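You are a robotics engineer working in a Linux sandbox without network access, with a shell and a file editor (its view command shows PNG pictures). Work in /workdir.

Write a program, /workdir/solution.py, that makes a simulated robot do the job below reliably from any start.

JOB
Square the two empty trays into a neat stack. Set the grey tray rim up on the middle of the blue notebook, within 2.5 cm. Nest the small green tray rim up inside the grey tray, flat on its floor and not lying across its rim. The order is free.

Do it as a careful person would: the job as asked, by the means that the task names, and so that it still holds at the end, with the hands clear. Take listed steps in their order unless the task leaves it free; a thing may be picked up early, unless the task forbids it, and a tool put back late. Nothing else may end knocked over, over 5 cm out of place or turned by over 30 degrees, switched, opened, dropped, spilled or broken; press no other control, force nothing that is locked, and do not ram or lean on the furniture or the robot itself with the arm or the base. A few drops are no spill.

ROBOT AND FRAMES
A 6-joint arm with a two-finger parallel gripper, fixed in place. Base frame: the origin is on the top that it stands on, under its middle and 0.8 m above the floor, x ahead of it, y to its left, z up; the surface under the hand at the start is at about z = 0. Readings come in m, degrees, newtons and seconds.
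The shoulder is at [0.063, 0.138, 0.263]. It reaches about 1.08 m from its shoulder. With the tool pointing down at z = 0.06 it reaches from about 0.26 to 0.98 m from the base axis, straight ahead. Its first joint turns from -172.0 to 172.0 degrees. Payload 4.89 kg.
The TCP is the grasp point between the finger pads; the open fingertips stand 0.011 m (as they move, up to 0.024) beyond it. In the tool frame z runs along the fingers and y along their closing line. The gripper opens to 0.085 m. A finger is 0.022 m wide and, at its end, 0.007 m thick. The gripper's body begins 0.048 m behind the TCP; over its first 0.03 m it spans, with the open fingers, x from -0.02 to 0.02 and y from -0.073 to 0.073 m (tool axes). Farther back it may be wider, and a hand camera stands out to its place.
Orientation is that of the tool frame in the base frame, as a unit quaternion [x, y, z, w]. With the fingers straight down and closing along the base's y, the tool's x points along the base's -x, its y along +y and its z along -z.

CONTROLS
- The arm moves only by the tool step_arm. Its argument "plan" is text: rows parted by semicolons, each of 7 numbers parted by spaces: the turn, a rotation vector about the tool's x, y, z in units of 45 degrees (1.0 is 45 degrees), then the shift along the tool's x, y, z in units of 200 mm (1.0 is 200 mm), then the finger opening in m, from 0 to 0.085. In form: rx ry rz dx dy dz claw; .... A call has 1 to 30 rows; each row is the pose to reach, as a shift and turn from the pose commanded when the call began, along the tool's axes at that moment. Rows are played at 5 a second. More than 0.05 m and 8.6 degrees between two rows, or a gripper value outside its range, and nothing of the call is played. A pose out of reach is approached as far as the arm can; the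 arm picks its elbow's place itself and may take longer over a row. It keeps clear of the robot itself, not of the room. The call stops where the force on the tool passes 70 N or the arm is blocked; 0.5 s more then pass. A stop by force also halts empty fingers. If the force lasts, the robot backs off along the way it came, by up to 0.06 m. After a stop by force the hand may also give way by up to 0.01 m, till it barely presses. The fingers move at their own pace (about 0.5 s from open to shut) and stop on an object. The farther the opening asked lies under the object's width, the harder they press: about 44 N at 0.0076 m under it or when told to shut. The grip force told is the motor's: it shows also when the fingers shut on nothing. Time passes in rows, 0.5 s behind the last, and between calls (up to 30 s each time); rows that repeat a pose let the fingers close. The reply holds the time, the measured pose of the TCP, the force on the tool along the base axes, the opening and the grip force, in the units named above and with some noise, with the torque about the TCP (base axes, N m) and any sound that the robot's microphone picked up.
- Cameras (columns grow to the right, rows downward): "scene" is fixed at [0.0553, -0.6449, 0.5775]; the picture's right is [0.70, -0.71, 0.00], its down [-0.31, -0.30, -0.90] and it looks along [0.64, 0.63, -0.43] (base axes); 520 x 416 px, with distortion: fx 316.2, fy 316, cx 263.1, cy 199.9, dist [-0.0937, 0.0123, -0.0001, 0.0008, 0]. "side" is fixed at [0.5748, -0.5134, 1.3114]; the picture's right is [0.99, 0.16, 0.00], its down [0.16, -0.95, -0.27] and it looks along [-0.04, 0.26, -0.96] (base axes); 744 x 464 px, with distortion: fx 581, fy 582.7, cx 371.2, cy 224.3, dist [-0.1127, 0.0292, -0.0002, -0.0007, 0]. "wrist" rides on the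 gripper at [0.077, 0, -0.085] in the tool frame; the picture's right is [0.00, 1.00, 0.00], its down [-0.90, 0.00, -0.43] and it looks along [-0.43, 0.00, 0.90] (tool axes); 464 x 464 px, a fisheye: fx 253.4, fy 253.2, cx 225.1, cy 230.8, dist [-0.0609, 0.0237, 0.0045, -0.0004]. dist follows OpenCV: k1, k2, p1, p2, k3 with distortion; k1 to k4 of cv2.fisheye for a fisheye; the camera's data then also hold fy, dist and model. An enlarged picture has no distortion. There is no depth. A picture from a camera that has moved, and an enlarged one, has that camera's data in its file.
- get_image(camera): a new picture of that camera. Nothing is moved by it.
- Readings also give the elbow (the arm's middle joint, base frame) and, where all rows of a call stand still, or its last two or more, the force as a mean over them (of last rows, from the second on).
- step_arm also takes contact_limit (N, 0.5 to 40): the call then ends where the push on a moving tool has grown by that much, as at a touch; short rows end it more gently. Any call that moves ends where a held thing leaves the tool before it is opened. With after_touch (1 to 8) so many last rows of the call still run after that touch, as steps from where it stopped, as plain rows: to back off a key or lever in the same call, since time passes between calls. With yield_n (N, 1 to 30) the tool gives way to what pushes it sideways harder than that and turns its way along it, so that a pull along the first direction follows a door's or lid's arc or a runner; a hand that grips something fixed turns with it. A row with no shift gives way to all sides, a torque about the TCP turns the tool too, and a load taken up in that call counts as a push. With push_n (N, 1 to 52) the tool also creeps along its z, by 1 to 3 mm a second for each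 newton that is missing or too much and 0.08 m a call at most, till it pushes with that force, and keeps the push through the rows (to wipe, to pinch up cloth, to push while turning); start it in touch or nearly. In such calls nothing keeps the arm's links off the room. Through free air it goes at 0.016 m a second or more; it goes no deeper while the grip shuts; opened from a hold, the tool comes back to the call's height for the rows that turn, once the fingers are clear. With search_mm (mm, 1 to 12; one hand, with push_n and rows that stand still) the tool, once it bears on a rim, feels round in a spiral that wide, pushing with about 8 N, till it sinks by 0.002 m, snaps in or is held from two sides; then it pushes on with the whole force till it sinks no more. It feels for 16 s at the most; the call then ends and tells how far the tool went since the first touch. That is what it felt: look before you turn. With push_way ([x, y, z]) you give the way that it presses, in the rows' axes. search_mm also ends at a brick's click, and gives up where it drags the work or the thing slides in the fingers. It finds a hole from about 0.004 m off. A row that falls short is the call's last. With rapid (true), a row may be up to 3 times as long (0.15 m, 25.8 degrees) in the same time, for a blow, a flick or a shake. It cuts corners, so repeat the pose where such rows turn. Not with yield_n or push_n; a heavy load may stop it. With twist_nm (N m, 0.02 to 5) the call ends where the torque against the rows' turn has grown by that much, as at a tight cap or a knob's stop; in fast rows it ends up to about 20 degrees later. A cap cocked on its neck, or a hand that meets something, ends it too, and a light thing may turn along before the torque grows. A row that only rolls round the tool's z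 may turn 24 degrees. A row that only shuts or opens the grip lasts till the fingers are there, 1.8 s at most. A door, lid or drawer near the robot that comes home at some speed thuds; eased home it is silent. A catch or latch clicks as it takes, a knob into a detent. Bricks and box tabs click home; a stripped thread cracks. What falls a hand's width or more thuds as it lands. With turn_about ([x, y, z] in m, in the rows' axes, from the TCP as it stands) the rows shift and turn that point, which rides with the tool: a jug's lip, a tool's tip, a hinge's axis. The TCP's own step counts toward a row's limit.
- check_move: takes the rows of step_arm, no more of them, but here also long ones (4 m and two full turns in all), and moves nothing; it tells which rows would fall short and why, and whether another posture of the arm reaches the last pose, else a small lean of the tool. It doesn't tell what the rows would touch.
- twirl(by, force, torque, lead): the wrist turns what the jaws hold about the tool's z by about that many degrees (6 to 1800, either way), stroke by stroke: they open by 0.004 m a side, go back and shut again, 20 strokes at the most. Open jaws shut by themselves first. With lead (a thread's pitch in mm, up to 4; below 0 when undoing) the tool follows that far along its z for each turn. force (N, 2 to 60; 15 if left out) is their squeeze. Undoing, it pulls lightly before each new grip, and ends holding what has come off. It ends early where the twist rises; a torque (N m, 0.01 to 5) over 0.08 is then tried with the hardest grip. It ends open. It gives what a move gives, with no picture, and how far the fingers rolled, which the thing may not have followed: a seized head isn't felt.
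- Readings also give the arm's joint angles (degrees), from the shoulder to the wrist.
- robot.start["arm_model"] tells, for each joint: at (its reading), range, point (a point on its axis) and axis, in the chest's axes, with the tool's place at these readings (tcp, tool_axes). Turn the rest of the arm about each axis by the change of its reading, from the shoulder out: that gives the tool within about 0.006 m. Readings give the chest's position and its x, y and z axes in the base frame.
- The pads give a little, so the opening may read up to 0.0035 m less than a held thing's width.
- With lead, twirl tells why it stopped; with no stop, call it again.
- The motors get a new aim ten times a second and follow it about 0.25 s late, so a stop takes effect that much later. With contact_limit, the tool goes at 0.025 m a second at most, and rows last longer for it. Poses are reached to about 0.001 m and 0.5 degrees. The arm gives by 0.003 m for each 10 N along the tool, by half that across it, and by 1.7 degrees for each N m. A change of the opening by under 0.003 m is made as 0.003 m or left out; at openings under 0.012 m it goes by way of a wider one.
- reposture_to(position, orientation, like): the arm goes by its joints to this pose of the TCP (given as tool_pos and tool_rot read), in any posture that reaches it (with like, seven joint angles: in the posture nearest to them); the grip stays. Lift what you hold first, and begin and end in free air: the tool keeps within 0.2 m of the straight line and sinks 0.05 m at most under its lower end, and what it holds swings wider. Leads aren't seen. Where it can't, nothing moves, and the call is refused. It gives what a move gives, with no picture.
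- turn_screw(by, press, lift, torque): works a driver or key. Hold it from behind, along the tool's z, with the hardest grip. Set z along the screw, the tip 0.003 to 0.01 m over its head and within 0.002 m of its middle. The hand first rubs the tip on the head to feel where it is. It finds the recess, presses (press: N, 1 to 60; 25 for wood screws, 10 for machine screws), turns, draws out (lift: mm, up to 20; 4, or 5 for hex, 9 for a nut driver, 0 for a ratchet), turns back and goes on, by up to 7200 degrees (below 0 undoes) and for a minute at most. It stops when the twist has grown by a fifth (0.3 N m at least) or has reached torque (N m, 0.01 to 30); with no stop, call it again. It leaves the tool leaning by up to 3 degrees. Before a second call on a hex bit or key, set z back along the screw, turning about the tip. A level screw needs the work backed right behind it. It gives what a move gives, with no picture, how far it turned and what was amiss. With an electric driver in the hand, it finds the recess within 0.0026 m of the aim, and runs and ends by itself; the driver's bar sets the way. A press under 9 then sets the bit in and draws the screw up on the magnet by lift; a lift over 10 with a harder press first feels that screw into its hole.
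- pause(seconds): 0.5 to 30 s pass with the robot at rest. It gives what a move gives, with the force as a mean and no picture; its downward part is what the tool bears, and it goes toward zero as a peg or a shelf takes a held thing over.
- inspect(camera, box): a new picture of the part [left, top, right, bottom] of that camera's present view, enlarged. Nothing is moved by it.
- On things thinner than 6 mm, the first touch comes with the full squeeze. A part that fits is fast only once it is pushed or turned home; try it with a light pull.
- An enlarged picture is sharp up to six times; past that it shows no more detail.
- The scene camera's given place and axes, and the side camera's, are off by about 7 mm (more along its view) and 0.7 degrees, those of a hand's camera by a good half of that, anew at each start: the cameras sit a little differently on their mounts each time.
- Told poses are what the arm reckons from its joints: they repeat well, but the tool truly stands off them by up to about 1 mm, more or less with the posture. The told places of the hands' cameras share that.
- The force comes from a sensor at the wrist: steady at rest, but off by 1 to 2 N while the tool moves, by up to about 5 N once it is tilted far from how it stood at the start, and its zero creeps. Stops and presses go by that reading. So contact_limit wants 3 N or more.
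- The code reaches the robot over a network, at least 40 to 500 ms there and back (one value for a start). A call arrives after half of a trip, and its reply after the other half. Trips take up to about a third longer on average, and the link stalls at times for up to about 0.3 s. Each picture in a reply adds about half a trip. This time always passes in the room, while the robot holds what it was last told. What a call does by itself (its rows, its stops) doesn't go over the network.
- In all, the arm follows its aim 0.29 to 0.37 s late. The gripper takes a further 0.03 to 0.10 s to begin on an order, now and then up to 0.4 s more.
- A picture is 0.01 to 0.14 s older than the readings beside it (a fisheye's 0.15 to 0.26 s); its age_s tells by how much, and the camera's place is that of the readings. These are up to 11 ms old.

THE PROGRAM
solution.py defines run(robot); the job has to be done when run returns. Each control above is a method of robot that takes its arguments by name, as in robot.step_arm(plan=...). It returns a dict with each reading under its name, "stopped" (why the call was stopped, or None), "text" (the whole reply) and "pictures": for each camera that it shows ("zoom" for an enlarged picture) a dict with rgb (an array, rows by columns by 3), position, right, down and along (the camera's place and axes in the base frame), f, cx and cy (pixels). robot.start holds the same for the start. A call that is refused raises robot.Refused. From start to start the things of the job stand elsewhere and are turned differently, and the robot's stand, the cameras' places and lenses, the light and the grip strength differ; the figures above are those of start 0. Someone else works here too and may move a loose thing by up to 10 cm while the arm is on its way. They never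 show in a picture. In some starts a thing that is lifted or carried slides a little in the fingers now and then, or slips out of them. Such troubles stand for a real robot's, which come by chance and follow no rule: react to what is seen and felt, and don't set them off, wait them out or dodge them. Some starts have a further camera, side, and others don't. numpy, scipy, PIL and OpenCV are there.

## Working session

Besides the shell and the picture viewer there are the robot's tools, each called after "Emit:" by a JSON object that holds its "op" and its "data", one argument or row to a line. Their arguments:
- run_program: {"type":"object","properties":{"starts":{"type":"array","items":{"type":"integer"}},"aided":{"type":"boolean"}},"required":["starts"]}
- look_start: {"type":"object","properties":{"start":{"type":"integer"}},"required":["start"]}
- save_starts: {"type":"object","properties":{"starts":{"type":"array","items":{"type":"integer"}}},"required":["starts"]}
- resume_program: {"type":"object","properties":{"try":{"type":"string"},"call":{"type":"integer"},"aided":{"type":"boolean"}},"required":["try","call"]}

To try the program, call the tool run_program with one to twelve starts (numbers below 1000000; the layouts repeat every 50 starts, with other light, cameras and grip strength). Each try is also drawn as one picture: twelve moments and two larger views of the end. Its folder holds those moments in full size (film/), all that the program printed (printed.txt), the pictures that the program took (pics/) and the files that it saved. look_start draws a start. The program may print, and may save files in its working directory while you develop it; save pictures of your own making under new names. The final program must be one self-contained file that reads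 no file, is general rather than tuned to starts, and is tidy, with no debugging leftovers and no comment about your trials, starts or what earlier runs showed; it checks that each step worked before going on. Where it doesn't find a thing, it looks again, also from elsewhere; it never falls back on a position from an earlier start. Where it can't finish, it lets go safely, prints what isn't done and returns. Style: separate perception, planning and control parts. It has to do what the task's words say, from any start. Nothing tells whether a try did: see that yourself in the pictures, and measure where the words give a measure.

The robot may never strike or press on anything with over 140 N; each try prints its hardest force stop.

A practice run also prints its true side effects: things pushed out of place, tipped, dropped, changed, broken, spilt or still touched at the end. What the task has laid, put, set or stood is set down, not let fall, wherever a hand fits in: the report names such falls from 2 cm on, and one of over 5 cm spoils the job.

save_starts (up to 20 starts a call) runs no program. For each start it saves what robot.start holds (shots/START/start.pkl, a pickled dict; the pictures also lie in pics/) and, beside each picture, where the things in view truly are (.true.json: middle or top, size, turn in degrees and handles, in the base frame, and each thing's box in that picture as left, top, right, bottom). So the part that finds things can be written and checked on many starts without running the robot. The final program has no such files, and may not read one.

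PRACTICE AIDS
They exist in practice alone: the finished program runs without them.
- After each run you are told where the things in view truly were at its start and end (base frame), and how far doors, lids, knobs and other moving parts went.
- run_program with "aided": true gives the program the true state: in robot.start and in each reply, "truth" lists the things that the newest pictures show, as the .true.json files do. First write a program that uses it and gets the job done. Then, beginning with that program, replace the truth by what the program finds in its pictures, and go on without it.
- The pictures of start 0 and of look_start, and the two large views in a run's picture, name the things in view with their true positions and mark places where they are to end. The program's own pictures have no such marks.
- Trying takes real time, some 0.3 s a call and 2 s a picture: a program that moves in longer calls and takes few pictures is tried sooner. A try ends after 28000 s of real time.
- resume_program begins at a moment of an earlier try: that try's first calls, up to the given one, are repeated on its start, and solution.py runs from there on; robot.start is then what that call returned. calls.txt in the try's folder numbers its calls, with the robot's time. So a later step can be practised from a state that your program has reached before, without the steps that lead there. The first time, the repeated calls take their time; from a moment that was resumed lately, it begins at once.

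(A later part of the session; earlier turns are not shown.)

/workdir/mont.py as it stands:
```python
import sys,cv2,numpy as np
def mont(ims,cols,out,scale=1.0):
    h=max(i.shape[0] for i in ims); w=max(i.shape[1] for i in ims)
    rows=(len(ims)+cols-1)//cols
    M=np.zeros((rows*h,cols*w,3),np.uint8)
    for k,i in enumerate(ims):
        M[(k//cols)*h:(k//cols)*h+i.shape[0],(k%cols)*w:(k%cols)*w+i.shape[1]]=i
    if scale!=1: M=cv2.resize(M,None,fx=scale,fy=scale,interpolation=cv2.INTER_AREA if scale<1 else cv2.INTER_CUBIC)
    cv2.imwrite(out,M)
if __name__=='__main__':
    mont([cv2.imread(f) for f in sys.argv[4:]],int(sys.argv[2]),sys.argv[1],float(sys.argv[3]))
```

Emit:
{"op": "run_program", "data": {
  "starts": [1,2,3,4],
  "aided": true
}}

```text
start 1: the program ran to its end; ended at 65 s after 44 calls; force stops 0; side effects: none; picture: runs/006_start1/film.png
truly, at the start (base frame, m): grey cell tray middle [0.35, -0.22, 0.008], turned 70.0 degrees; notebook middle [0.725, -0.23, 0.007], turned 44.0 degrees; green pass tray middle [0.355, -0.211, 0.023], turned 10.0 degrees; soldering iron middle [0.491, -0.023, 0.139], turned 94.0 degrees; iron rest middle [0.448, 0.007, 0.099], turned 0.0 degrees; prototype circuit board middle [0.546, -0.017, 0.051], turned 2.0 degrees; alligator clip lever middle [0.549, 0.007, 0.058], turned to -0.2 degrees (shut -3.0, open 22.0); bare circuit board middle [0.553, -0.069, 0.004], turned -180.0 degrees; helping hands bar middle [0.602, 0.056, 0.067], turned to 0.0 degrees (shut 0.0, open 35.0); extractor arm middle [0.314, 0.226, 0.257], turned to 0.0 degrees (shut 0.0, open 40.0); iron cord middle [0.214, -0.014, 0.051]; alligator clip lever middle [0.662, 0.026, 0.063], turned to -0.1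 degrees (shut 0.0, open 22.0); tweezers arm middle [0.616, -0.031, 0.007], turned to -0.0 degrees (shut 0.0, open 2.0); solder paste syringe middle [0.628, 0.0, 0.015], turned 0.0 degrees; silicone work mat middle [0.55, 0.059, 0.006], turned 0.0 degrees; tweezers middle [0.615, -0.033, 0.004], turned 0.0 degrees
truly, at the end (base frame, m): grey cell tray middle [0.725, -0.23, 0.021], turned 44.0 degrees; notebook middle [0.725, -0.23, 0.007], turned 44.0 degrees; green pass tray middle [0.724, -0.232, 0.024], turned 44.0 degrees; bare circuit board middle [0.553, -0.069, 0.004], turned -180.0 degrees; tweezers middle [0.615, -0.033, 0.004], turned 0.0 degrees; tweezers arm middle [0.616, -0.031, 0.007], turned to -0.0 degrees (shut 0.0, open 2.0); prototype circuit board middle [0.546, -0.017, 0.051], turned 2.0 degrees; solder paste syringe middle [0.628, 0.0, 0.015], turned 0.0 degrees; resistor middle [0.531, -0.036, 0.004], turned 0.0 degrees; antistatic brush middle [0.865, -0.082, 0.008], turned 0.0 degrees; syringe plunger middle [0.572, 0.001, 0.017], slid to 0.0 (shut 0.0, open 0.027); alligator clip lever middle [0.662, 0.026, 0.063], turned to -0.1 degrees (shut 0.0, open 22.0); alligator clip lever middle [0.549, 0.007, 0.058], turned to -0.2 degrees (shut -3.0, open 22.0); soldering iron middle [0.491, -0.023, 0.139], turned 94.0 degrees; hot plate switch middle [0.908, -0.058, 0.03], turned to -12.0 degrees (shut -12.0, open 12.0); helping hands bar middle [0.602, 0.056, 0.067], turned to 0.0 degrees (shut 0.0, open 35.0)
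truly, parts that move: alligator clip lever turns from -3 (shut) to 22 (open) degrees: -0.2 at the start, -0.2 to -0.2 on the way, -0.2 at the end; helping hands bar turns from 0 (shut) to 35 (open) degrees: 0 at the start, 0 to 0 on the way, 0 at the end; extractor arm turns from 0 (shut) to 40 (open) degrees: 0 at the start, 0 to 0 on the way, 0 at the end; alligator clip lever turns from 0 (shut) to 22 (open) degrees: -0.1 at the start, -0.1 to -0.1 on the way, -0.1 at the end; tweezers arm turns from 0 (shut) to 2 (open) degrees: -0 at the start, -0 to -0 on the way, -0 at the end; alligator clip turns from 0 (shut) to 90 (open) degrees: -0 at the start, -0 to -0 on the way, 0 at the end; alligator clip turns from 0 (shut) to 90 (open) degrees: -0 at the start, -0 to -0 on the way, -0 at the end; alligator clip turns from 0 (shut) to 90 (open) degrees: 0 at the start, 0 to 0 on the way, 0 at the end
0125 | 36.5 [0.4226, -0.2466, 0.0797] [-0.5, -0.1, -0.3] 0.0127 0.1 None {}
check [('book', [0.725, -0.23, 0.007], 44.0, 0), ('green', [0.351, -0.219, 0.011], 70.0, 0), ('grey', [0.351, -0.216, 0.008], 70.0, 0)]
   go [ 0.7978 -0.2552  0.2   ] -19 0.0125 | 39.8 [0.7979, -0.2524, 0.2004] [-0.6, 0.1, -0.8] 0.0127 0.0 None {}
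book [('book', [0.725, -0.23, 0.007], 44.0, 0), ('green', [0.351, -0.219, 0.011], 70.0, 0), ('grey', [0.351, -0.216, 0.008], 70.0, 0)]
   go [ 0.351 -0.216  0.06 ] -110 0.085 | 43.4 [0.3514, -0.2162, 0.0601] [-0.1, 0.1, 0.1] 0.0848 0.0 None {}
pre [('book', [0.725, -0.23, 0.007], 44.0, 0), ('green', [0.351, -0.219, 0.011], 70.0, 0), ('grey', [0.351, -0.216, 0.008], 70.0, 0)]
   go [ 0.351 -0.216  0.016] -110 0.085 | 46.3 [0.3511, -0.2159, 0.016] [-0.2, 0.1, 0.1] 0.0848 0.2 None {}
   go [ 0.351 -0.216  0.016] -110 0.0 | 48.4 [0.351, -0.2159, 0.0164] [-0.4, 0.4, -0.3] 0.0799 23.0 None {}
shut [('book', [0.725, -0.23, 0.007], 44.0, 0), ('green', [0.351, -0.219, 0.011], 70.0, 0), ('grey', [0.351, -0.216, 0.008], 70.0, 0)]
   go [ 0.351 -0.216  0.045] -110 0.0 | 50.8 [0.3511, -0.2156, 0.0453] [-0.1, -0.2, -1.8] 0.0799 22.5 None {}
   go [ 0.725 -0.23   0.045] -136 0.0 | 54.8 [0.725, -0.2283, 0.0449] [-0.2, -0.2, -1.6] 0.0799 22.2 None {}
hover [('book', [0.725, -0.23, 0.007], 44.0, 0), ('green', [0.723, -0.231, 0.04], 44.0, 0), ('grey', [0.724, -0.229, 0.037], 44.0, 0)]
   go [ 0.726 -0.231  0.045] -136 0.0 | 56.2 [0.7256, -0.2292, 0.045] [0.3, 0.0, -2.0] 0.0799 23.2 None {}
   go [ 0.726 -0.231  0.02 ] -136 0.0 | 58.2 [0.7256, -0.2293, 0.0297] [0.2, 0.0, -1.3] 0.0799 22.3 stopped in row 7: the force on the tool changed by as much as was asked; the commanded pose now lies on the row's line, as far along as the tool got {'stopped in row 7': "the force on the tool changed by as much as was asked; the commanded pose now lies on the row's line, as far along as the tool got"}
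   go [ 0.7256 -0.2293  0.0297] -136 0.085 | 59.5 [0.7256, -0.2293, 0.0299] [0.3, -0.1, -0.2] 0.0853 0.1 None {}
   go [ 0.7256 -0.2293  0.08  ] -136 0.085 | 61.1 [0.726, -0.2294, 0.08] [-0.1, 0.0, -0.9] 0.0853 0.0 None {}
   go [ 0.7256 -0.2293  0.08  ] -136 0.018 | 62.6 [0.726, -0.2294, 0.08] [-0.1, 0.2, -1.1] 0.0176 0.1 None {}
   go [ 0.6689 -0.2828  0.1   ] -136 0.018 | 64.2 [0.6694, -0.2822, 0.0996] [0.6, -0.1, -0.1] 0.0176 0.0 None {}
final [('book', [0.725, -0.23, 0.007], 44.0, 0), ('green', [0.724, -0.232, 0.024], 44.0, 0), ('grey', [0.725, -0.23, 0.021], 44.0, 0)]

start 2: the program ran to its end; ended at 67 s after 44 calls; force stops 0; side effects: none; picture: runs/006_start2/film.png
truly, at the start (base frame, m): grey cell tray middle [0.3, -0.22, 0.008], turned 70.0 degrees; notebook middle [0.628, -0.256, 0.007], turned 124.0 degrees; green pass tray middle [0.305, -0.211, 0.023], turned 10.0 degrees; soldering iron middle [0.441, -0.023, 0.139], turned 94.0 degrees; helping hands bar middle [0.552, 0.056, 0.067], turned to 0.0 degrees (shut 0.0, open 35.0); alligator clip lever middle [0.499, 0.007, 0.058], turned to -0.2 degrees (shut -3.0, open 22.0); alligator clip middle [0.499, 0.021, 0.055], turned to -0.0 degrees (shut 0.0, open 90.0); alligator clip lever middle [0.612, 0.026, 0.063], turned to -0.1 degrees (shut 0.0, open 22.0); prototype circuit board middle [0.496, -0.017, 0.051], turned 2.0 degrees; alligator clip middle [0.612, 0.034, 0.06], turned to 0.0 degrees (shut 0.0, open 90.0); syringe plunger middle [0.522, 0.001, 0.017], slid to 0.0 (shut 0.0, open 0.027); helping hands stand middle [0.558, 0.065, 0.033], turned 0.0 degrees; solder paste syringe middle [0.578, 0.0, 0.015], turned 0.0 degrees; iron rest middle [0.398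, 0.007, 0.099], turned 0.0 degrees; silicone work mat middle [0.5, 0.059, 0.006], turned 0.0 degrees; tweezers arm middle [0.566, -0.031, 0.007], turned to -0.0 degrees (shut 0.0, open 2.0)
truly, at the end (base frame, m): grey cell tray middle [0.628, -0.257, 0.021], turned 34.0 degrees; notebook middle [0.628, -0.256, 0.007], turned 123.0 degrees; green pass tray middle [0.626, -0.258, 0.024], turned 34.0 degrees; bare circuit board middle [0.503, -0.069, 0.004], turned -180.0 degrees; tweezers middle [0.565, -0.033, 0.004], turned 0.0 degrees; tweezers arm middle [0.566, -0.031, 0.007], turned to -0.0 degrees (shut 0.0, open 2.0); prototype circuit board middle [0.496, -0.017, 0.051], turned 2.0 degrees; resistor middle [0.481, -0.036, 0.004], turned 0.0 degrees; solder paste syringe middle [0.578, 0.0, 0.015], turned 0.0 degrees; soldering iron middle [0.441, -0.023, 0.139], turned 94.0 degrees; syringe plunger middle [0.522, 0.001, 0.017], slid to 0.0 (shut 0.0, open 0.027); alligator clip lever middle [0.499, 0.007, 0.058], turned to -0.2 degrees (shut -3.0, open 22.0); alligator clip middle [0.499, 0.021, 0.055], turned to -0.0 degrees (shut 0.0, open 90.0); alligator clip lever middle [0.612, 0.026, 0.063], turned to -0.1 degrees (shut 0.0, open 22.0); iron rest middle [0.398, 0.007, 0.099], turned 0.0 degrees; helping hands bar middle [0.552, 0.056, 0.067], turned to 0.0 degrees (shut 0.0, open 35.0)
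truly, parts that move: helping hands bar turns from 0 (shut) to 35 (open) degrees: 0 at the start, 0 to 0 on the way, 0 at the end; alligator clip lever turns from -3 (shut) to 22 (open) degrees: -0.2 at the start, -0.2 to -0.2 on the way, -0.2 at the end; alligator clip turns from 0 (shut) to 90 (open) degrees: -0 at the start, -0 to -0 on the way, -0 at the end; alligator clip lever turns from 0 (shut) to 22 (open) degrees: -0.1 at the start, -0.1 to -0.1 on the way, -0.1 at the end; alligator clip turns from 0 (shut) to 90 (open) degrees: 0 at the start, 0 to 0 on the way, 0 at the end; syringe plunger slides from 0 (shut) to 27 (open) mm: 0 at the start, 0 to 0 on the way, 0 at the end; tweezers arm turns from 0 (shut) to 2 (open) degrees: -0 at the start, -0 to -0 on the way, -0 at the end; extractor arm turns from 0 (shut) to 40 (open) degrees: 0 at the start, 0 to 0 on the way, 0 at the end
2465  0.08  ] -20 0.014 | 39.0 [0.3722, -0.2456, 0.0795] [-0.3, 0.2, 0.1] 0.0141 0.0 None {}
check [('book', [0.628, -0.256, 0.007], 124.0, 0), ('green', [0.3, -0.223, 0.011], 70.0, 0), ('grey', [0.3, -0.22, 0.008], 70.0, 0)]
   go [ 0.6982 -0.2876  0.2   ] -24 0.014 | 42.2 [0.6984, -0.2868, 0.1998] [-0.1, -0.5, -0.1] 0.0141 0.1 None {}
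book [('book', [0.628, -0.256, 0.007], 124.0, 0), ('green', [0.3, -0.223, 0.011], 70.0, 0), ('grey', [0.3, -0.22, 0.008], 70.0, 0)]
   go [ 0.3  -0.22  0.06] -110 0.085 | 45.7 [0.2993, -0.2194, 0.0601] [0.5, -0.1, -0.4] 0.0851 0.0 None {}
pre [('book', [0.628, -0.256, 0.007], 124.0, 0), ('green', [0.3, -0.223, 0.011], 70.0, 0), ('grey', [0.3, -0.22, 0.008], 70.0, 0)]
   go [ 0.3   -0.22   0.016] -110 0.085 | 48.8 [0.2997, -0.2196, 0.0161] [0.0, -0.2, 0.2] 0.0851 0.1 None {}
   go [ 0.3   -0.22   0.016] -110 0.0 | 50.9 [0.3, -0.2198, 0.016] [0.9, 1.7, 12.8] 0.08 25.7 None {}
shut [('book', [0.628, -0.256, 0.007], 124.0, 0), ('green', [0.3, -0.223, 0.011], 70.0, 0), ('grey', [0.3, -0.22, 0.008], 70.0, 0)]
   go [ 0.3   -0.22   0.045] -110 0.0 | 53.4 [0.2997, -0.2193, 0.0448] [0.0, -0.1, -1.3] 0.08 25.9 None {}
   go [ 0.628 -0.256  0.045] -146 0.0 | 57.3 [0.6279, -0.2548, 0.0448] [-0.2, -0.2, -1.1] 0.08 25.9 None {}
hover [('book', [0.628, -0.256, 0.007], 124.0, 0), ('green', [0.627, -0.257, 0.04], 34.0, 0), ('grey', [0.629, -0.255, 0.037], 34.0, 0)]
   go [ 0.627 -0.257  0.045] -146 0.0 | 58.7 [0.6269, -0.2561, 0.0445] [0.0, -0.3, -1.1] 0.08 25.5 None {}
   go [ 0.627 -0.257  0.02 ] -146 0.0 | 60.8 [0.6272, -0.2565, 0.0289] [0.5, 0.6, 0.2] 0.08 25.5 stopped in row 7: the force on the tool changed by as much as was asked; the commanded pose now lies on the row's line, as far along as the tool got {'stopped in row 7': "the force on the tool changed by as much as was asked; the commanded pose now lies on the row's line, as far along as the tool got"}
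   go [ 0.6272 -0.2565  0.0289] -146 0.085 | 62.0 [0.6267, -0.2557, 0.0289] [0.2, -0.5, 0.3] 0.0851 0.1 None {}
   go [ 0.6272 -0.2565  0.08  ] -146 0.085 | 63.7 [0.6266, -0.2559, 0.0797] [0.0, -0.2, -0.3] 0.0851 0.1 None {}
   go [ 0.6272 -0.2565  0.08  ] -146 0.018 | 65.2 [0.6266, -0.2559, 0.0795] [-0.4, -0.3, -0.4] 0.0179 0.0 None {}
   go [ 0.5654 -0.2984  0.1   ] -146 0.018 | 66.7 [0.5647, -0.2977, 0.0996] [0.0, 0.0, 0.3] 0.0179 0.0 None {}
final [('book', [0.628, -0.256, 0.007], 123.0, 0), ('green', [0.626, -0.258, 0.024], 34.0, 0), ('grey', [0.628, -0.257, 0.021], 34.0, 0)]

start 3: the program ran to its end; ended at 63 s after 44 calls; force stops 0; side effects: none; picture: runs/006_start3/film.png
truly, at the start (base frame, m): grey cell tray middle [0.3, -0.22, 0.008], turned 70.0 degrees; notebook middle [0.646, -0.242, 0.007], turned 8.0 degrees; green pass tray middle [0.305, -0.211, 0.023], turned 10.0 degrees; alligator clip lever middle [0.612, 0.026, 0.063], turned to -0.1 degrees (shut 0.0, open 22.0); soldering iron middle [0.441, -0.023, 0.139], turned 94.0 degrees; helping hands bar middle [0.552, 0.056, 0.067], turned to 0.0 degrees (shut 0.0, open 35.0); alligator clip lever middle [0.499, 0.007, 0.058], turned to -0.2 degrees (shut -3.0, open 22.0); prototype circuit board middle [0.496, -0.017, 0.051], turned 2.0 degrees; alligator clip middle [0.499, 0.021, 0.055], turned to -0.0 degrees (shut 0.0, open 90.0); tweezers middle [0.565, -0.033, 0.004], turned 0.0 degrees; tweezers arm middle [0.566, -0.031, 0.007], turned to -0.0 degrees (shut 0.0, open 2.0); solder paste syringe middle [0.578, 0.0, 0.015], turned 0.0 degrees; syringe plunger middle [0.522, 0.001, 0.017], slid to 0.0 (shut 0.0, open 0.027); bare circuit board middle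 [0.503, -0.069, 0.004], turned -180.0 degrees; helping hands stand middle [0.558, 0.065, 0.033], turned 0.0 degrees; reflow hot plate middle [0.82, 0.01, 0.036], turned 0.0 degrees
truly, at the end (base frame, m): grey cell tray middle [0.646, -0.243, 0.021], turned 98.0 degrees; notebook middle [0.646, -0.242, 0.007], turned 8.0 degrees; green pass tray middle [0.648, -0.248, 0.024], turned 98.0 degrees; tweezers middle [0.565, -0.033, 0.004], turned 0.0 degrees; bare circuit board middle [0.503, -0.069, 0.004], turned -180.0 degrees; antistatic brush middle [0.815, -0.082, 0.008], turned 0.0 degrees; tweezers arm middle [0.566, -0.031, 0.007], turned to -0.0 degrees (shut 0.0, open 2.0); hot plate switch middle [0.858, -0.058, 0.03], turned to -12.0 degrees (shut -12.0, open 12.0); solder paste syringe middle [0.578, 0.0, 0.015], turned 0.0 degrees; prototype circuit board middle [0.496, -0.017, 0.051], turned 2.0 degrees; alligator clip lever middle [0.612, 0.026, 0.063], turned to -0.1 degrees (shut 0.0, open 22.0); syringe plunger middle [0.522, 0.001, 0.017], slid to 0.0 (shut 0.0, open 0.027); alligator clip lever middle [0.499, 0.007, 0.058], turned to -0.2 degrees (shut -3.0, open 22.0); reflow hot plate middle [0.82, 0.01, 0.036], turned 0.0 degrees; soldering iron middle [0.441, -0.023, 0.139], turned 94.0 degrees; helping hands bar middle [0.552, 0.056, 0.067], turned to 0.0 degrees (shut 0.0, open 35.0)
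truly, parts that move: alligator clip lever turns from 0 (shut) to 22 (open) degrees: -0.1 at the start, -0.1 to -0.1 on the way, -0.1 at the end; helping hands bar turns from 0 (shut) to 35 (open) degrees: 0 at the start, 0 to 0 on the way, 0 at the end; alligator clip lever turns from -3 (shut) to 22 (open) degrees: -0.2 at the start, -0.2 to -0.2 on the way, -0.2 at the end; alligator clip turns from 0 (shut) to 90 (open) degrees: -0 at the start, -0 to -0 on the way, 0 at the end; tweezers arm turns from 0 (shut) to 2 (open) degrees: -0 at the start, -0 to -0 on the way, -0 at the end; syringe plunger slides from 0 (shut) to 27 (open) mm: 0 at the start, 0 to 0 on the way, 0 at the end; alligator clip lever turns from -3 (shut) to 22 (open) degrees: -0.2 at the start, -0.2 to -0.2 on the way, -0.2 at the end; hot plate switch turns from -12 (shut) to 12 (open) degrees: -12 at the start, -12 to -12 on the way, -12 at the end
.08  ] -20 0.014 | 36.5 [0.3725, -0.2453, 0.0801] [-0.2, 0.2, 0.1] 0.014 0.1 None {}
check [('book', [0.646, -0.242, 0.007], 8.0, 0), ('green', [0.301, -0.22, 0.011], 70.0, 0), ('grey', [0.301, -0.216, 0.008], 70.0, 0)]
   go [ 0.7172 -0.2714  0.2   ] -22 0.014 | 39.7 [0.7171, -0.2697, 0.2] [-0.6, -0.1, 0.0] 0.014 0.1 None {}
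book [('book', [0.646, -0.242, 0.007], 8.0, 0), ('green', [0.301, -0.22, 0.011], 70.0, 0), ('grey', [0.301, -0.216, 0.008], 70.0, 0)]
   go [ 0.301 -0.216  0.06 ] -110 0.085 | 43.1 [0.3006, -0.2145, 0.0604] [0.9, 0.1, 0.2] 0.0853 0.1 None {}
pre [('book', [0.646, -0.242, 0.007], 8.0, 0), ('green', [0.301, -0.22, 0.011], 70.0, 0), ('grey', [0.301, -0.216, 0.008], 70.0, 0)]
   go [ 0.301 -0.216  0.016] -110 0.085 | 46.0 [0.3012, -0.2152, 0.0165] [-0.3, -0.2, 0.5] 0.0853 0.0 None {}
   go [ 0.301 -0.216  0.016] -110 0.0 | 48.2 [0.3013, -0.2152, 0.0165] [-2.2, 7.6, 32.3] 0.0799 38.2 None {}
shut [('book', [0.646, -0.242, 0.007], 8.0, 0), ('green', [0.3, -0.22, 0.011], 70.0, 0), ('grey', [0.301, -0.215, 0.008], 70.0, 0)]
   go [ 0.301 -0.216  0.045] -110 0.0 | 50.4 [0.3006, -0.2147, 0.0445] [-0.3, -0.2, -1.3] 0.0799 37.4 None {}
   go [ 0.646 -0.242  0.045] -82 0.0 | 54.3 [0.6461, -0.2402, 0.0453] [-0.7, -0.6, -1.1] 0.0799 37.6 None {}
hover [('book', [0.646, -0.242, 0.007], 8.0, 0), ('green', [0.648, -0.245, 0.037], 98.0, 1), ('grey', [0.646, -0.24, 0.034], 98.0, 1)]
   go [ 0.646 -0.244  0.045] -82 0.0 | 55.5 [0.6457, -0.2425, 0.0449] [-0.3, 0.1, -0.9] 0.0799 37.9 None {}
   go [ 0.646 -0.244  0.02 ] -82 0.0 | 57.3 [0.646, -0.2429, 0.0332] [-0.2, 0.1, -0.6] 0.0799 37.4 stopped in row 6: the force on the tool changed by as much as was asked; the commanded pose now lies on the row's line, as far along as the tool got {'stopped in row 6': "the force on the tool changed by as much as was asked; the commanded pose now lies on the row's line, as far along as the tool got"}
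   go [ 0.646  -0.2429  0.0332] -82 0.085 | 58.5 [0.6461, -0.2429, 0.0332] [-0.1, 0.0, 0.0] 0.0853 0.0 None {}
   go [ 0.646  -0.2429  0.08  ] -82 0.085 | 60.1 [0.6451, -0.2421, 0.0798] [-0.2, 0.1, 0.0] 0.0853 0.0 None {}
   go [ 0.646  -0.2429  0.08  ] -82 0.018 | 61.5 [0.6451, -0.2422, 0.0796] [-0.4, 0.0, -0.2] 0.0184 0.0 None {}
   go [ 0.6571 -0.3162  0.1   ] -82 0.018 | 62.9 [0.6567, -0.316, 0.1001] [-0.3, -0.3, 0.0] 0.0184 0.0 None {}
final [('book', [0.646, -0.242, 0.007], 8.0, 0), ('green', [0.648, -0.248, 0.024], 98.0, 0), ('grey', [0.646, -0.243, 0.021], 98.0, 0)]

start 4: the program ran to its end; ended at 62 s after 44 calls; force stops 0; side effects: none; picture: runs/006_start4/film.png
truly, at the start (base frame, m): grey cell tray middle [0.35, -0.22, 0.008], turned 70.0 degrees; notebook middle [0.795, -0.232, 0.007], turned 10.0 degrees; green pass tray middle [0.355, -0.211, 0.023], turned 10.0 degrees; soldering iron middle [0.491, -0.023, 0.139], turned 94.0 degrees; helping hands bar middle [0.602, 0.056, 0.067], turned to 0.0 degrees (shut 0.0, open 35.0); alligator clip middle [0.549, 0.021, 0.055], turned to -0.0 degrees (shut 0.0, open 90.0); alligator clip lever middle [0.549, 0.007, 0.058], turned to -0.2 degrees (shut -3.0, open 22.0); alligator clip lever middle [0.662, 0.026, 0.063], turned to -0.1 degrees (shut 0.0, open 22.0); alligator clip middle [0.662, 0.034, 0.06], turned to 0.0 degrees (shut 0.0, open 90.0); prototype circuit board middle [0.546, -0.017, 0.051], turned 2.0 degrees; helping hands stand middle [0.608, 0.065, 0.033], turned 0.0 degrees; syringe plunger middle [0.572, 0.001, 0.017], slid to 0.0 (shut 0.0, open 0.027); silicone work mat middle [0.55, 0.059, 0.006], turned 0.0 degrees; solder paste syringe middle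 [0.628, 0.0, 0.015], turned 0.0 degrees; copper wire spool middle [0.606, 0.169, 0.012], turned 0.0 degrees; used solder braid middle [0.568, 0.161, 0.004], turned 0.0 degrees
truly, at the end (base frame, m): grey cell tray middle [0.796, -0.232, 0.021], turned 100.0 degrees; notebook middle [0.795, -0.232, 0.007], turned 10.0 degrees; green pass tray middle [0.796, -0.237, 0.024], turned 100.0 degrees; antistatic brush middle [0.865, -0.082, 0.008], turned 0.0 degrees; hot plate switch middle [0.908, -0.058, 0.03], turned to -12.0 degrees (shut -12.0, open 12.0); reflow hot plate middle [0.87, 0.01, 0.036], turned 0.0 degrees; tweezers middle [0.615, -0.033, 0.004], turned 0.0 degrees; tweezers arm middle [0.616, -0.031, 0.007], turned to -0.0 degrees (shut 0.0, open 2.0); bare circuit board middle [0.553, -0.069, 0.004], turned -180.0 degrees; alligator clip lever middle [0.662, 0.026, 0.063], turned to -0.1 degrees (shut 0.0, open 22.0); solder paste syringe middle [0.628, 0.0, 0.015], turned 0.0 degrees; test key middle [1.095, -0.07, 0.022], slid to -0.0 (shut 0.0, open 0.002); board test jig middle [1.06, -0.015, 0.027], turned 0.0 degrees; prototype circuit board middle [0.546, -0.017, 0.051], turned 2.0 degrees; syringe plunger middle [0.572, 0.001, 0.017], slid to 0.0 (shut 0.0, open 0.027); test jig lid middle [1.06, -0.005, 0.051], turned to -0.0 degrees (shut 0.0, open 100.0)
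truly, parts that move: helping hands bar turns from 0 (shut) to 35 (open) degrees: 0 at the start, 0 to 0 on the way, 0 at the end; alligator clip turns from 0 (shut) to 90 (open) degrees: -0 at the start, -0 to -0 on the way, -0 at the end; alligator clip lever turns from -3 (shut) to 22 (open) degrees: -0.2 at the start, -0.2 to -0.2 on the way, -0.2 at the end; alligator clip lever turns from 0 (shut) to 22 (open) degrees: -0.1 at the start, -0.1 to -0.1 on the way, -0.1 at the end; alligator clip turns from 0 (shut) to 90 (open) degrees: 0 at the start, 0 to 0 on the way, 0 at the end; syringe plunger slides from 0 (shut) to 27 (open) mm: 0 at the start, 0 to 0 on the way, 0 at the end; extractor arm turns from 0 (shut) to 40 (open) degrees: 0 at the start, 0 to 0 on the way, 0 at the end; alligator clip turns from 0 (shut) to 90 (open) degrees: -0 at the start, -0 to -0 on the way, -0 at the end
] -20 0.0125 | 34.8 [0.4224, -0.2463, 0.0794] [0.3, 1.1, -0.2] 0.0127 0.0 None {}
check [('book', [0.795, -0.232, 0.007], 10.0, 0), ('green', [0.349, -0.22, 0.011], 70.0, 0), ('grey', [0.352, -0.216, 0.008], 70.0, 0)]
   go [ 0.8684 -0.2552  0.2   ] -18 0.0125 | 38.3 [0.868, -0.2545, 0.1992] [0.1, 0.5, 0.6] 0.0127 0.1 None {}
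book [('book', [0.795, -0.232, 0.007], 10.0, 0), ('green', [0.349, -0.22, 0.011], 70.0, 0), ('grey', [0.352, -0.216, 0.008], 70.0, 0)]
   go [ 0.352 -0.216  0.06 ] -110 0.085 | 42.1 [0.3519, -0.2161, 0.0598] [0.5, 1.0, -0.8] 0.0853 0.0 None {}
pre [('book', [0.795, -0.232, 0.007], 10.0, 0), ('green', [0.349, -0.22, 0.011], 70.0, 0), ('grey', [0.352, -0.216, 0.008], 70.0, 0)]
   go [ 0.352 -0.216  0.016] -110 0.085 | 44.8 [0.3521, -0.2162, 0.0152] [0.0, 0.6, 0.1] 0.0853 0.0 None {}
   go [ 0.352 -0.216  0.016] -110 0.0 | 46.7 [0.3521, -0.2163, 0.016] [-0.6, 0.2, -0.2] 0.0799 37.6 None {}
shut [('book', [0.795, -0.232, 0.007], 10.0, 0), ('green', [0.349, -0.22, 0.011], 70.0, 0), ('grey', [0.351, -0.216, 0.008], 70.0, 0)]
   go [ 0.352 -0.216  0.045] -110 0.0 | 48.9 [0.3518, -0.2157, 0.0447] [0.0, 1.0, -1.7] 0.0799 37.5 None {}
   go [ 0.795 -0.232  0.045] -80 0.0 | 53.4 [0.7947, -0.2317, 0.0453] [-0.6, 0.5, -1.4] 0.0799 37.7 None {}
hover [('book', [0.795, -0.232, 0.007], 10.0, 0), ('green', [0.794, -0.237, 0.04], 100.0, 0), ('grey', [0.794, -0.232, 0.037], 100.0, 0)]
   go [ 0.796 -0.232  0.045] -80 0.0 | 54.6 [0.7954, -0.2323, 0.0441] [-0.2, 0.4, -1.7] 0.0799 37.9 None {}
   go [ 0.796 -0.232  0.02 ] -80 0.0 | 56.5 [0.7963, -0.2319, 0.0293] [0.2, 0.5, 0.6] 0.0799 37.6 stopped in row 7: the force on the tool changed by as much as was asked; the commanded pose now lies on the row's line, as far along as the tool got {'stopped in row 7': "the force on the tool changed by as much as was asked; the commanded pose now lies on the row's line, as far along as the tool got"}
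   go [ 0.7963 -0.2319  0.0293] -80 0.085 | 57.6 [0.7963, -0.2319, 0.0293] [-0.2, 0.3, 0.3] 0.0853 0.0 None {}
   go [ 0.7963 -0.2319  0.08  ] -80 0.085 | 59.2 [0.7957, -0.2316, 0.0796] [0.0, 0.8, -0.7] 0.0853 0.0 None {}
   go [ 0.7963 -0.2319  0.08  ] -80 0.018 | 60.5 [0.7957, -0.2316, 0.0794] [0.1, 0.8, -0.9] 0.0183 0.0 None {}
   go [ 0.8071 -0.3079  0.1   ] -80 0.018 | 61.8 [0.807, -0.3081, 0.1] [0.1, 0.8, -0.6] 0.0183 0.0 None {}
final [('book', [0.795, -0.232, 0.007], 10.0, 0), ('green', [0.796, -0.237, 0.024], 100.0, 0), ('grey', [0.796, -0.232, 0.021], 100.0, 0)]
```

```bash
cd /workdir; for i in 1 2 3 4; do echo == $i; grep -v '^   go' runs/006_start$i/printed.txt | sed -n '7,14p' | sed "s/('book[^)]*), //" | cut -c1-120; grep -A1 '^in ' runs/006_start$i/printed.txt | tail -1 | cut -c1-110; done; R=runs/006_start; python3 mont.py view/a.png 5 0.85 $(ls ${R}3/pics/*_wrist.png | sed -n '2,16p') $(ls ${R}2/pics/*_wrist.png | sed -n '4p;10p;12p;16p;17p')
```

```text
== 1
pre [('green', [0.355, -0.211, 0.023], 10.0, 0), ('grey', [0.35, -0.22, 0.008], 70.0, 0)]
shut [('green', [0.355, -0.211, 0.023], 10.0, 0), ('grey', [0.35, -0.22, 0.008], 70.0, 0)]
hover [('green', [0.349, -0.222, 0.036], 70.0, 1), ('grey', [0.35, -0.22, 0.008], 70.0, 0)]
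hover [('green', [0.35, -0.222, 0.03], 70.0, 1), ('grey', [0.35, -0.22, 0.008], 70.0, 0)]
in [('green', [0.35, -0.222, 0.011], 70.0, 0), ('grey', [0.35, -0.22, 0.008], 70.0, 0)]
check [('green', [0.351, -0.219, 0.011], 70.0, 0), ('grey', [0.351, -0.216, 0.008], 70.0, 0)]
book [('green', [0.351, -0.219, 0.011], 70.0, 0), ('grey', [0.351, -0.216, 0.008], 70.0, 0)]
pre [('green', [0.351, -0.219, 0.011], 70.0, 0), ('grey', [0.351, -0.216, 0.008], 70.0, 0)]
   go [ 0.3665 -0.1764  0.0339] -20 0.0125 | 33.2 [0.3664, -0.1764, 0.034] [0.2, 0.0, -0.1] 0.0127 0.0 None {}
== 2
pre [('green', [0.305, -0.211, 0.023], 10.0, 0), ('grey', [0.3, -0.22, 0.008], 70.0, 0)]
shut [('green', [0.305, -0.211, 0.023], 10.0, 0), ('grey', [0.3, -0.22, 0.008], 70.0, 0)]
hover [('green', [0.299, -0.222, 0.036], 70.0, 0), ('grey', [0.3, -0.22, 0.008], 70.0, 0)]
hover [('green', [0.299, -0.222, 0.03], 70.0, 0), ('grey', [0.3, -0.22, 0.008], 70.0, 0)]
in [('green', [0.3, -0.223, 0.011], 70.0, 0), ('grey', [0.3, -0.22, 0.008], 70.0, 0)]
check [('green', [0.3, -0.223, 0.011], 70.0, 0), ('grey', [0.3, -0.22, 0.008], 70.0, 0)]
book [('green', [0.3, -0.223, 0.011], 70.0, 0), ('grey', [0.3, -0.22, 0.008], 70.0, 0)]
pre [('green', [0.3, -0.223, 0.011], 70.0, 0), ('grey', [0.3, -0.22, 0.008], 70.0, 0)]
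   go [ 0.3162 -0.1765  0.0342] -20 0.014 | 35.6 [0.3162, -0.1764, 0.0342] [0.2, -0.1, 0.0] 0.0141 0.2 None {}
== 3
pre [('green', [0.305, -0.211, 0.023], 10.0, 0), ('grey', [0.3, -0.22, 0.008], 70.0, 0)]
shut [('green', [0.305, -0.211, 0.023], 10.0, 0), ('grey', [0.3, -0.22, 0.008], 70.0, 0)]
hover [('green', [0.299, -0.222, 0.037], 70.0, 0), ('grey', [0.3, -0.22, 0.008], 70.0, 0)]
hover [('green', [0.299, -0.222, 0.03], 70.0, 0), ('grey', [0.3, -0.22, 0.008], 70.0, 0)]
in [('green', [0.3, -0.223, 0.011], 70.0, 0), ('grey', [0.3, -0.22, 0.008], 70.0, 0)]
check [('green', [0.301, -0.22, 0.011], 70.0, 0), ('grey', [0.301, -0.216, 0.008], 70.0, 0)]
book [('green', [0.301, -0.22, 0.011], 70.0, 0), ('grey', [0.301, -0.216, 0.008], 70.0, 0)]
pre [('green', [0.301, -0.22, 0.011], 70.0, 0), ('grey', [0.301, -0.216, 0.008], 70.0, 0)]
   go [ 0.3168 -0.1775  0.0337] -20 0.014 | 33.2 [0.316, -0.1768, 0.0338] [-0.1, -0.2, 0.5] 0.014 0.1 None {}
== 4
pre [('green', [0.355, -0.211, 0.023], 10.0, 0), ('grey', [0.35, -0.22, 0.008], 70.0, 0)]
shut [('green', [0.354, -0.211, 0.023], 10.0, 0), ('grey', [0.35, -0.22, 0.008], 70.0, 0)]
hover [('green', [0.35, -0.221, 0.036], 70.0, 1), ('grey', [0.35, -0.22, 0.008], 70.0, 0)]
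hover [('green', [0.348, -0.222, 0.03], 70.0, 1), ('grey', [0.35, -0.22, 0.008], 70.0, 0)]
in [('green', [0.349, -0.222, 0.011], 70.0, 0), ('grey', [0.35, -0.22, 0.008], 70.0, 0)]
check [('green', [0.349, -0.22, 0.011], 70.0, 0), ('grey', [0.352, -0.216, 0.008], 70.0, 0)]
book [('green', [0.349, -0.22, 0.011], 70.0, 0), ('grey', [0.352, -0.216, 0.008], 70.0, 0)]
pre [('green', [0.349, -0.22, 0.011], 70.0, 0), ('grey', [0.352, -0.216, 0.008], 70.0, 0)]
   go [ 0.3653 -0.1768  0.0338] -20 0.0125 | 31.8 [0.3652, -0.1767, 0.0337] [0.7, 0.7, -0.1] 0.0127 0.0 None {
```

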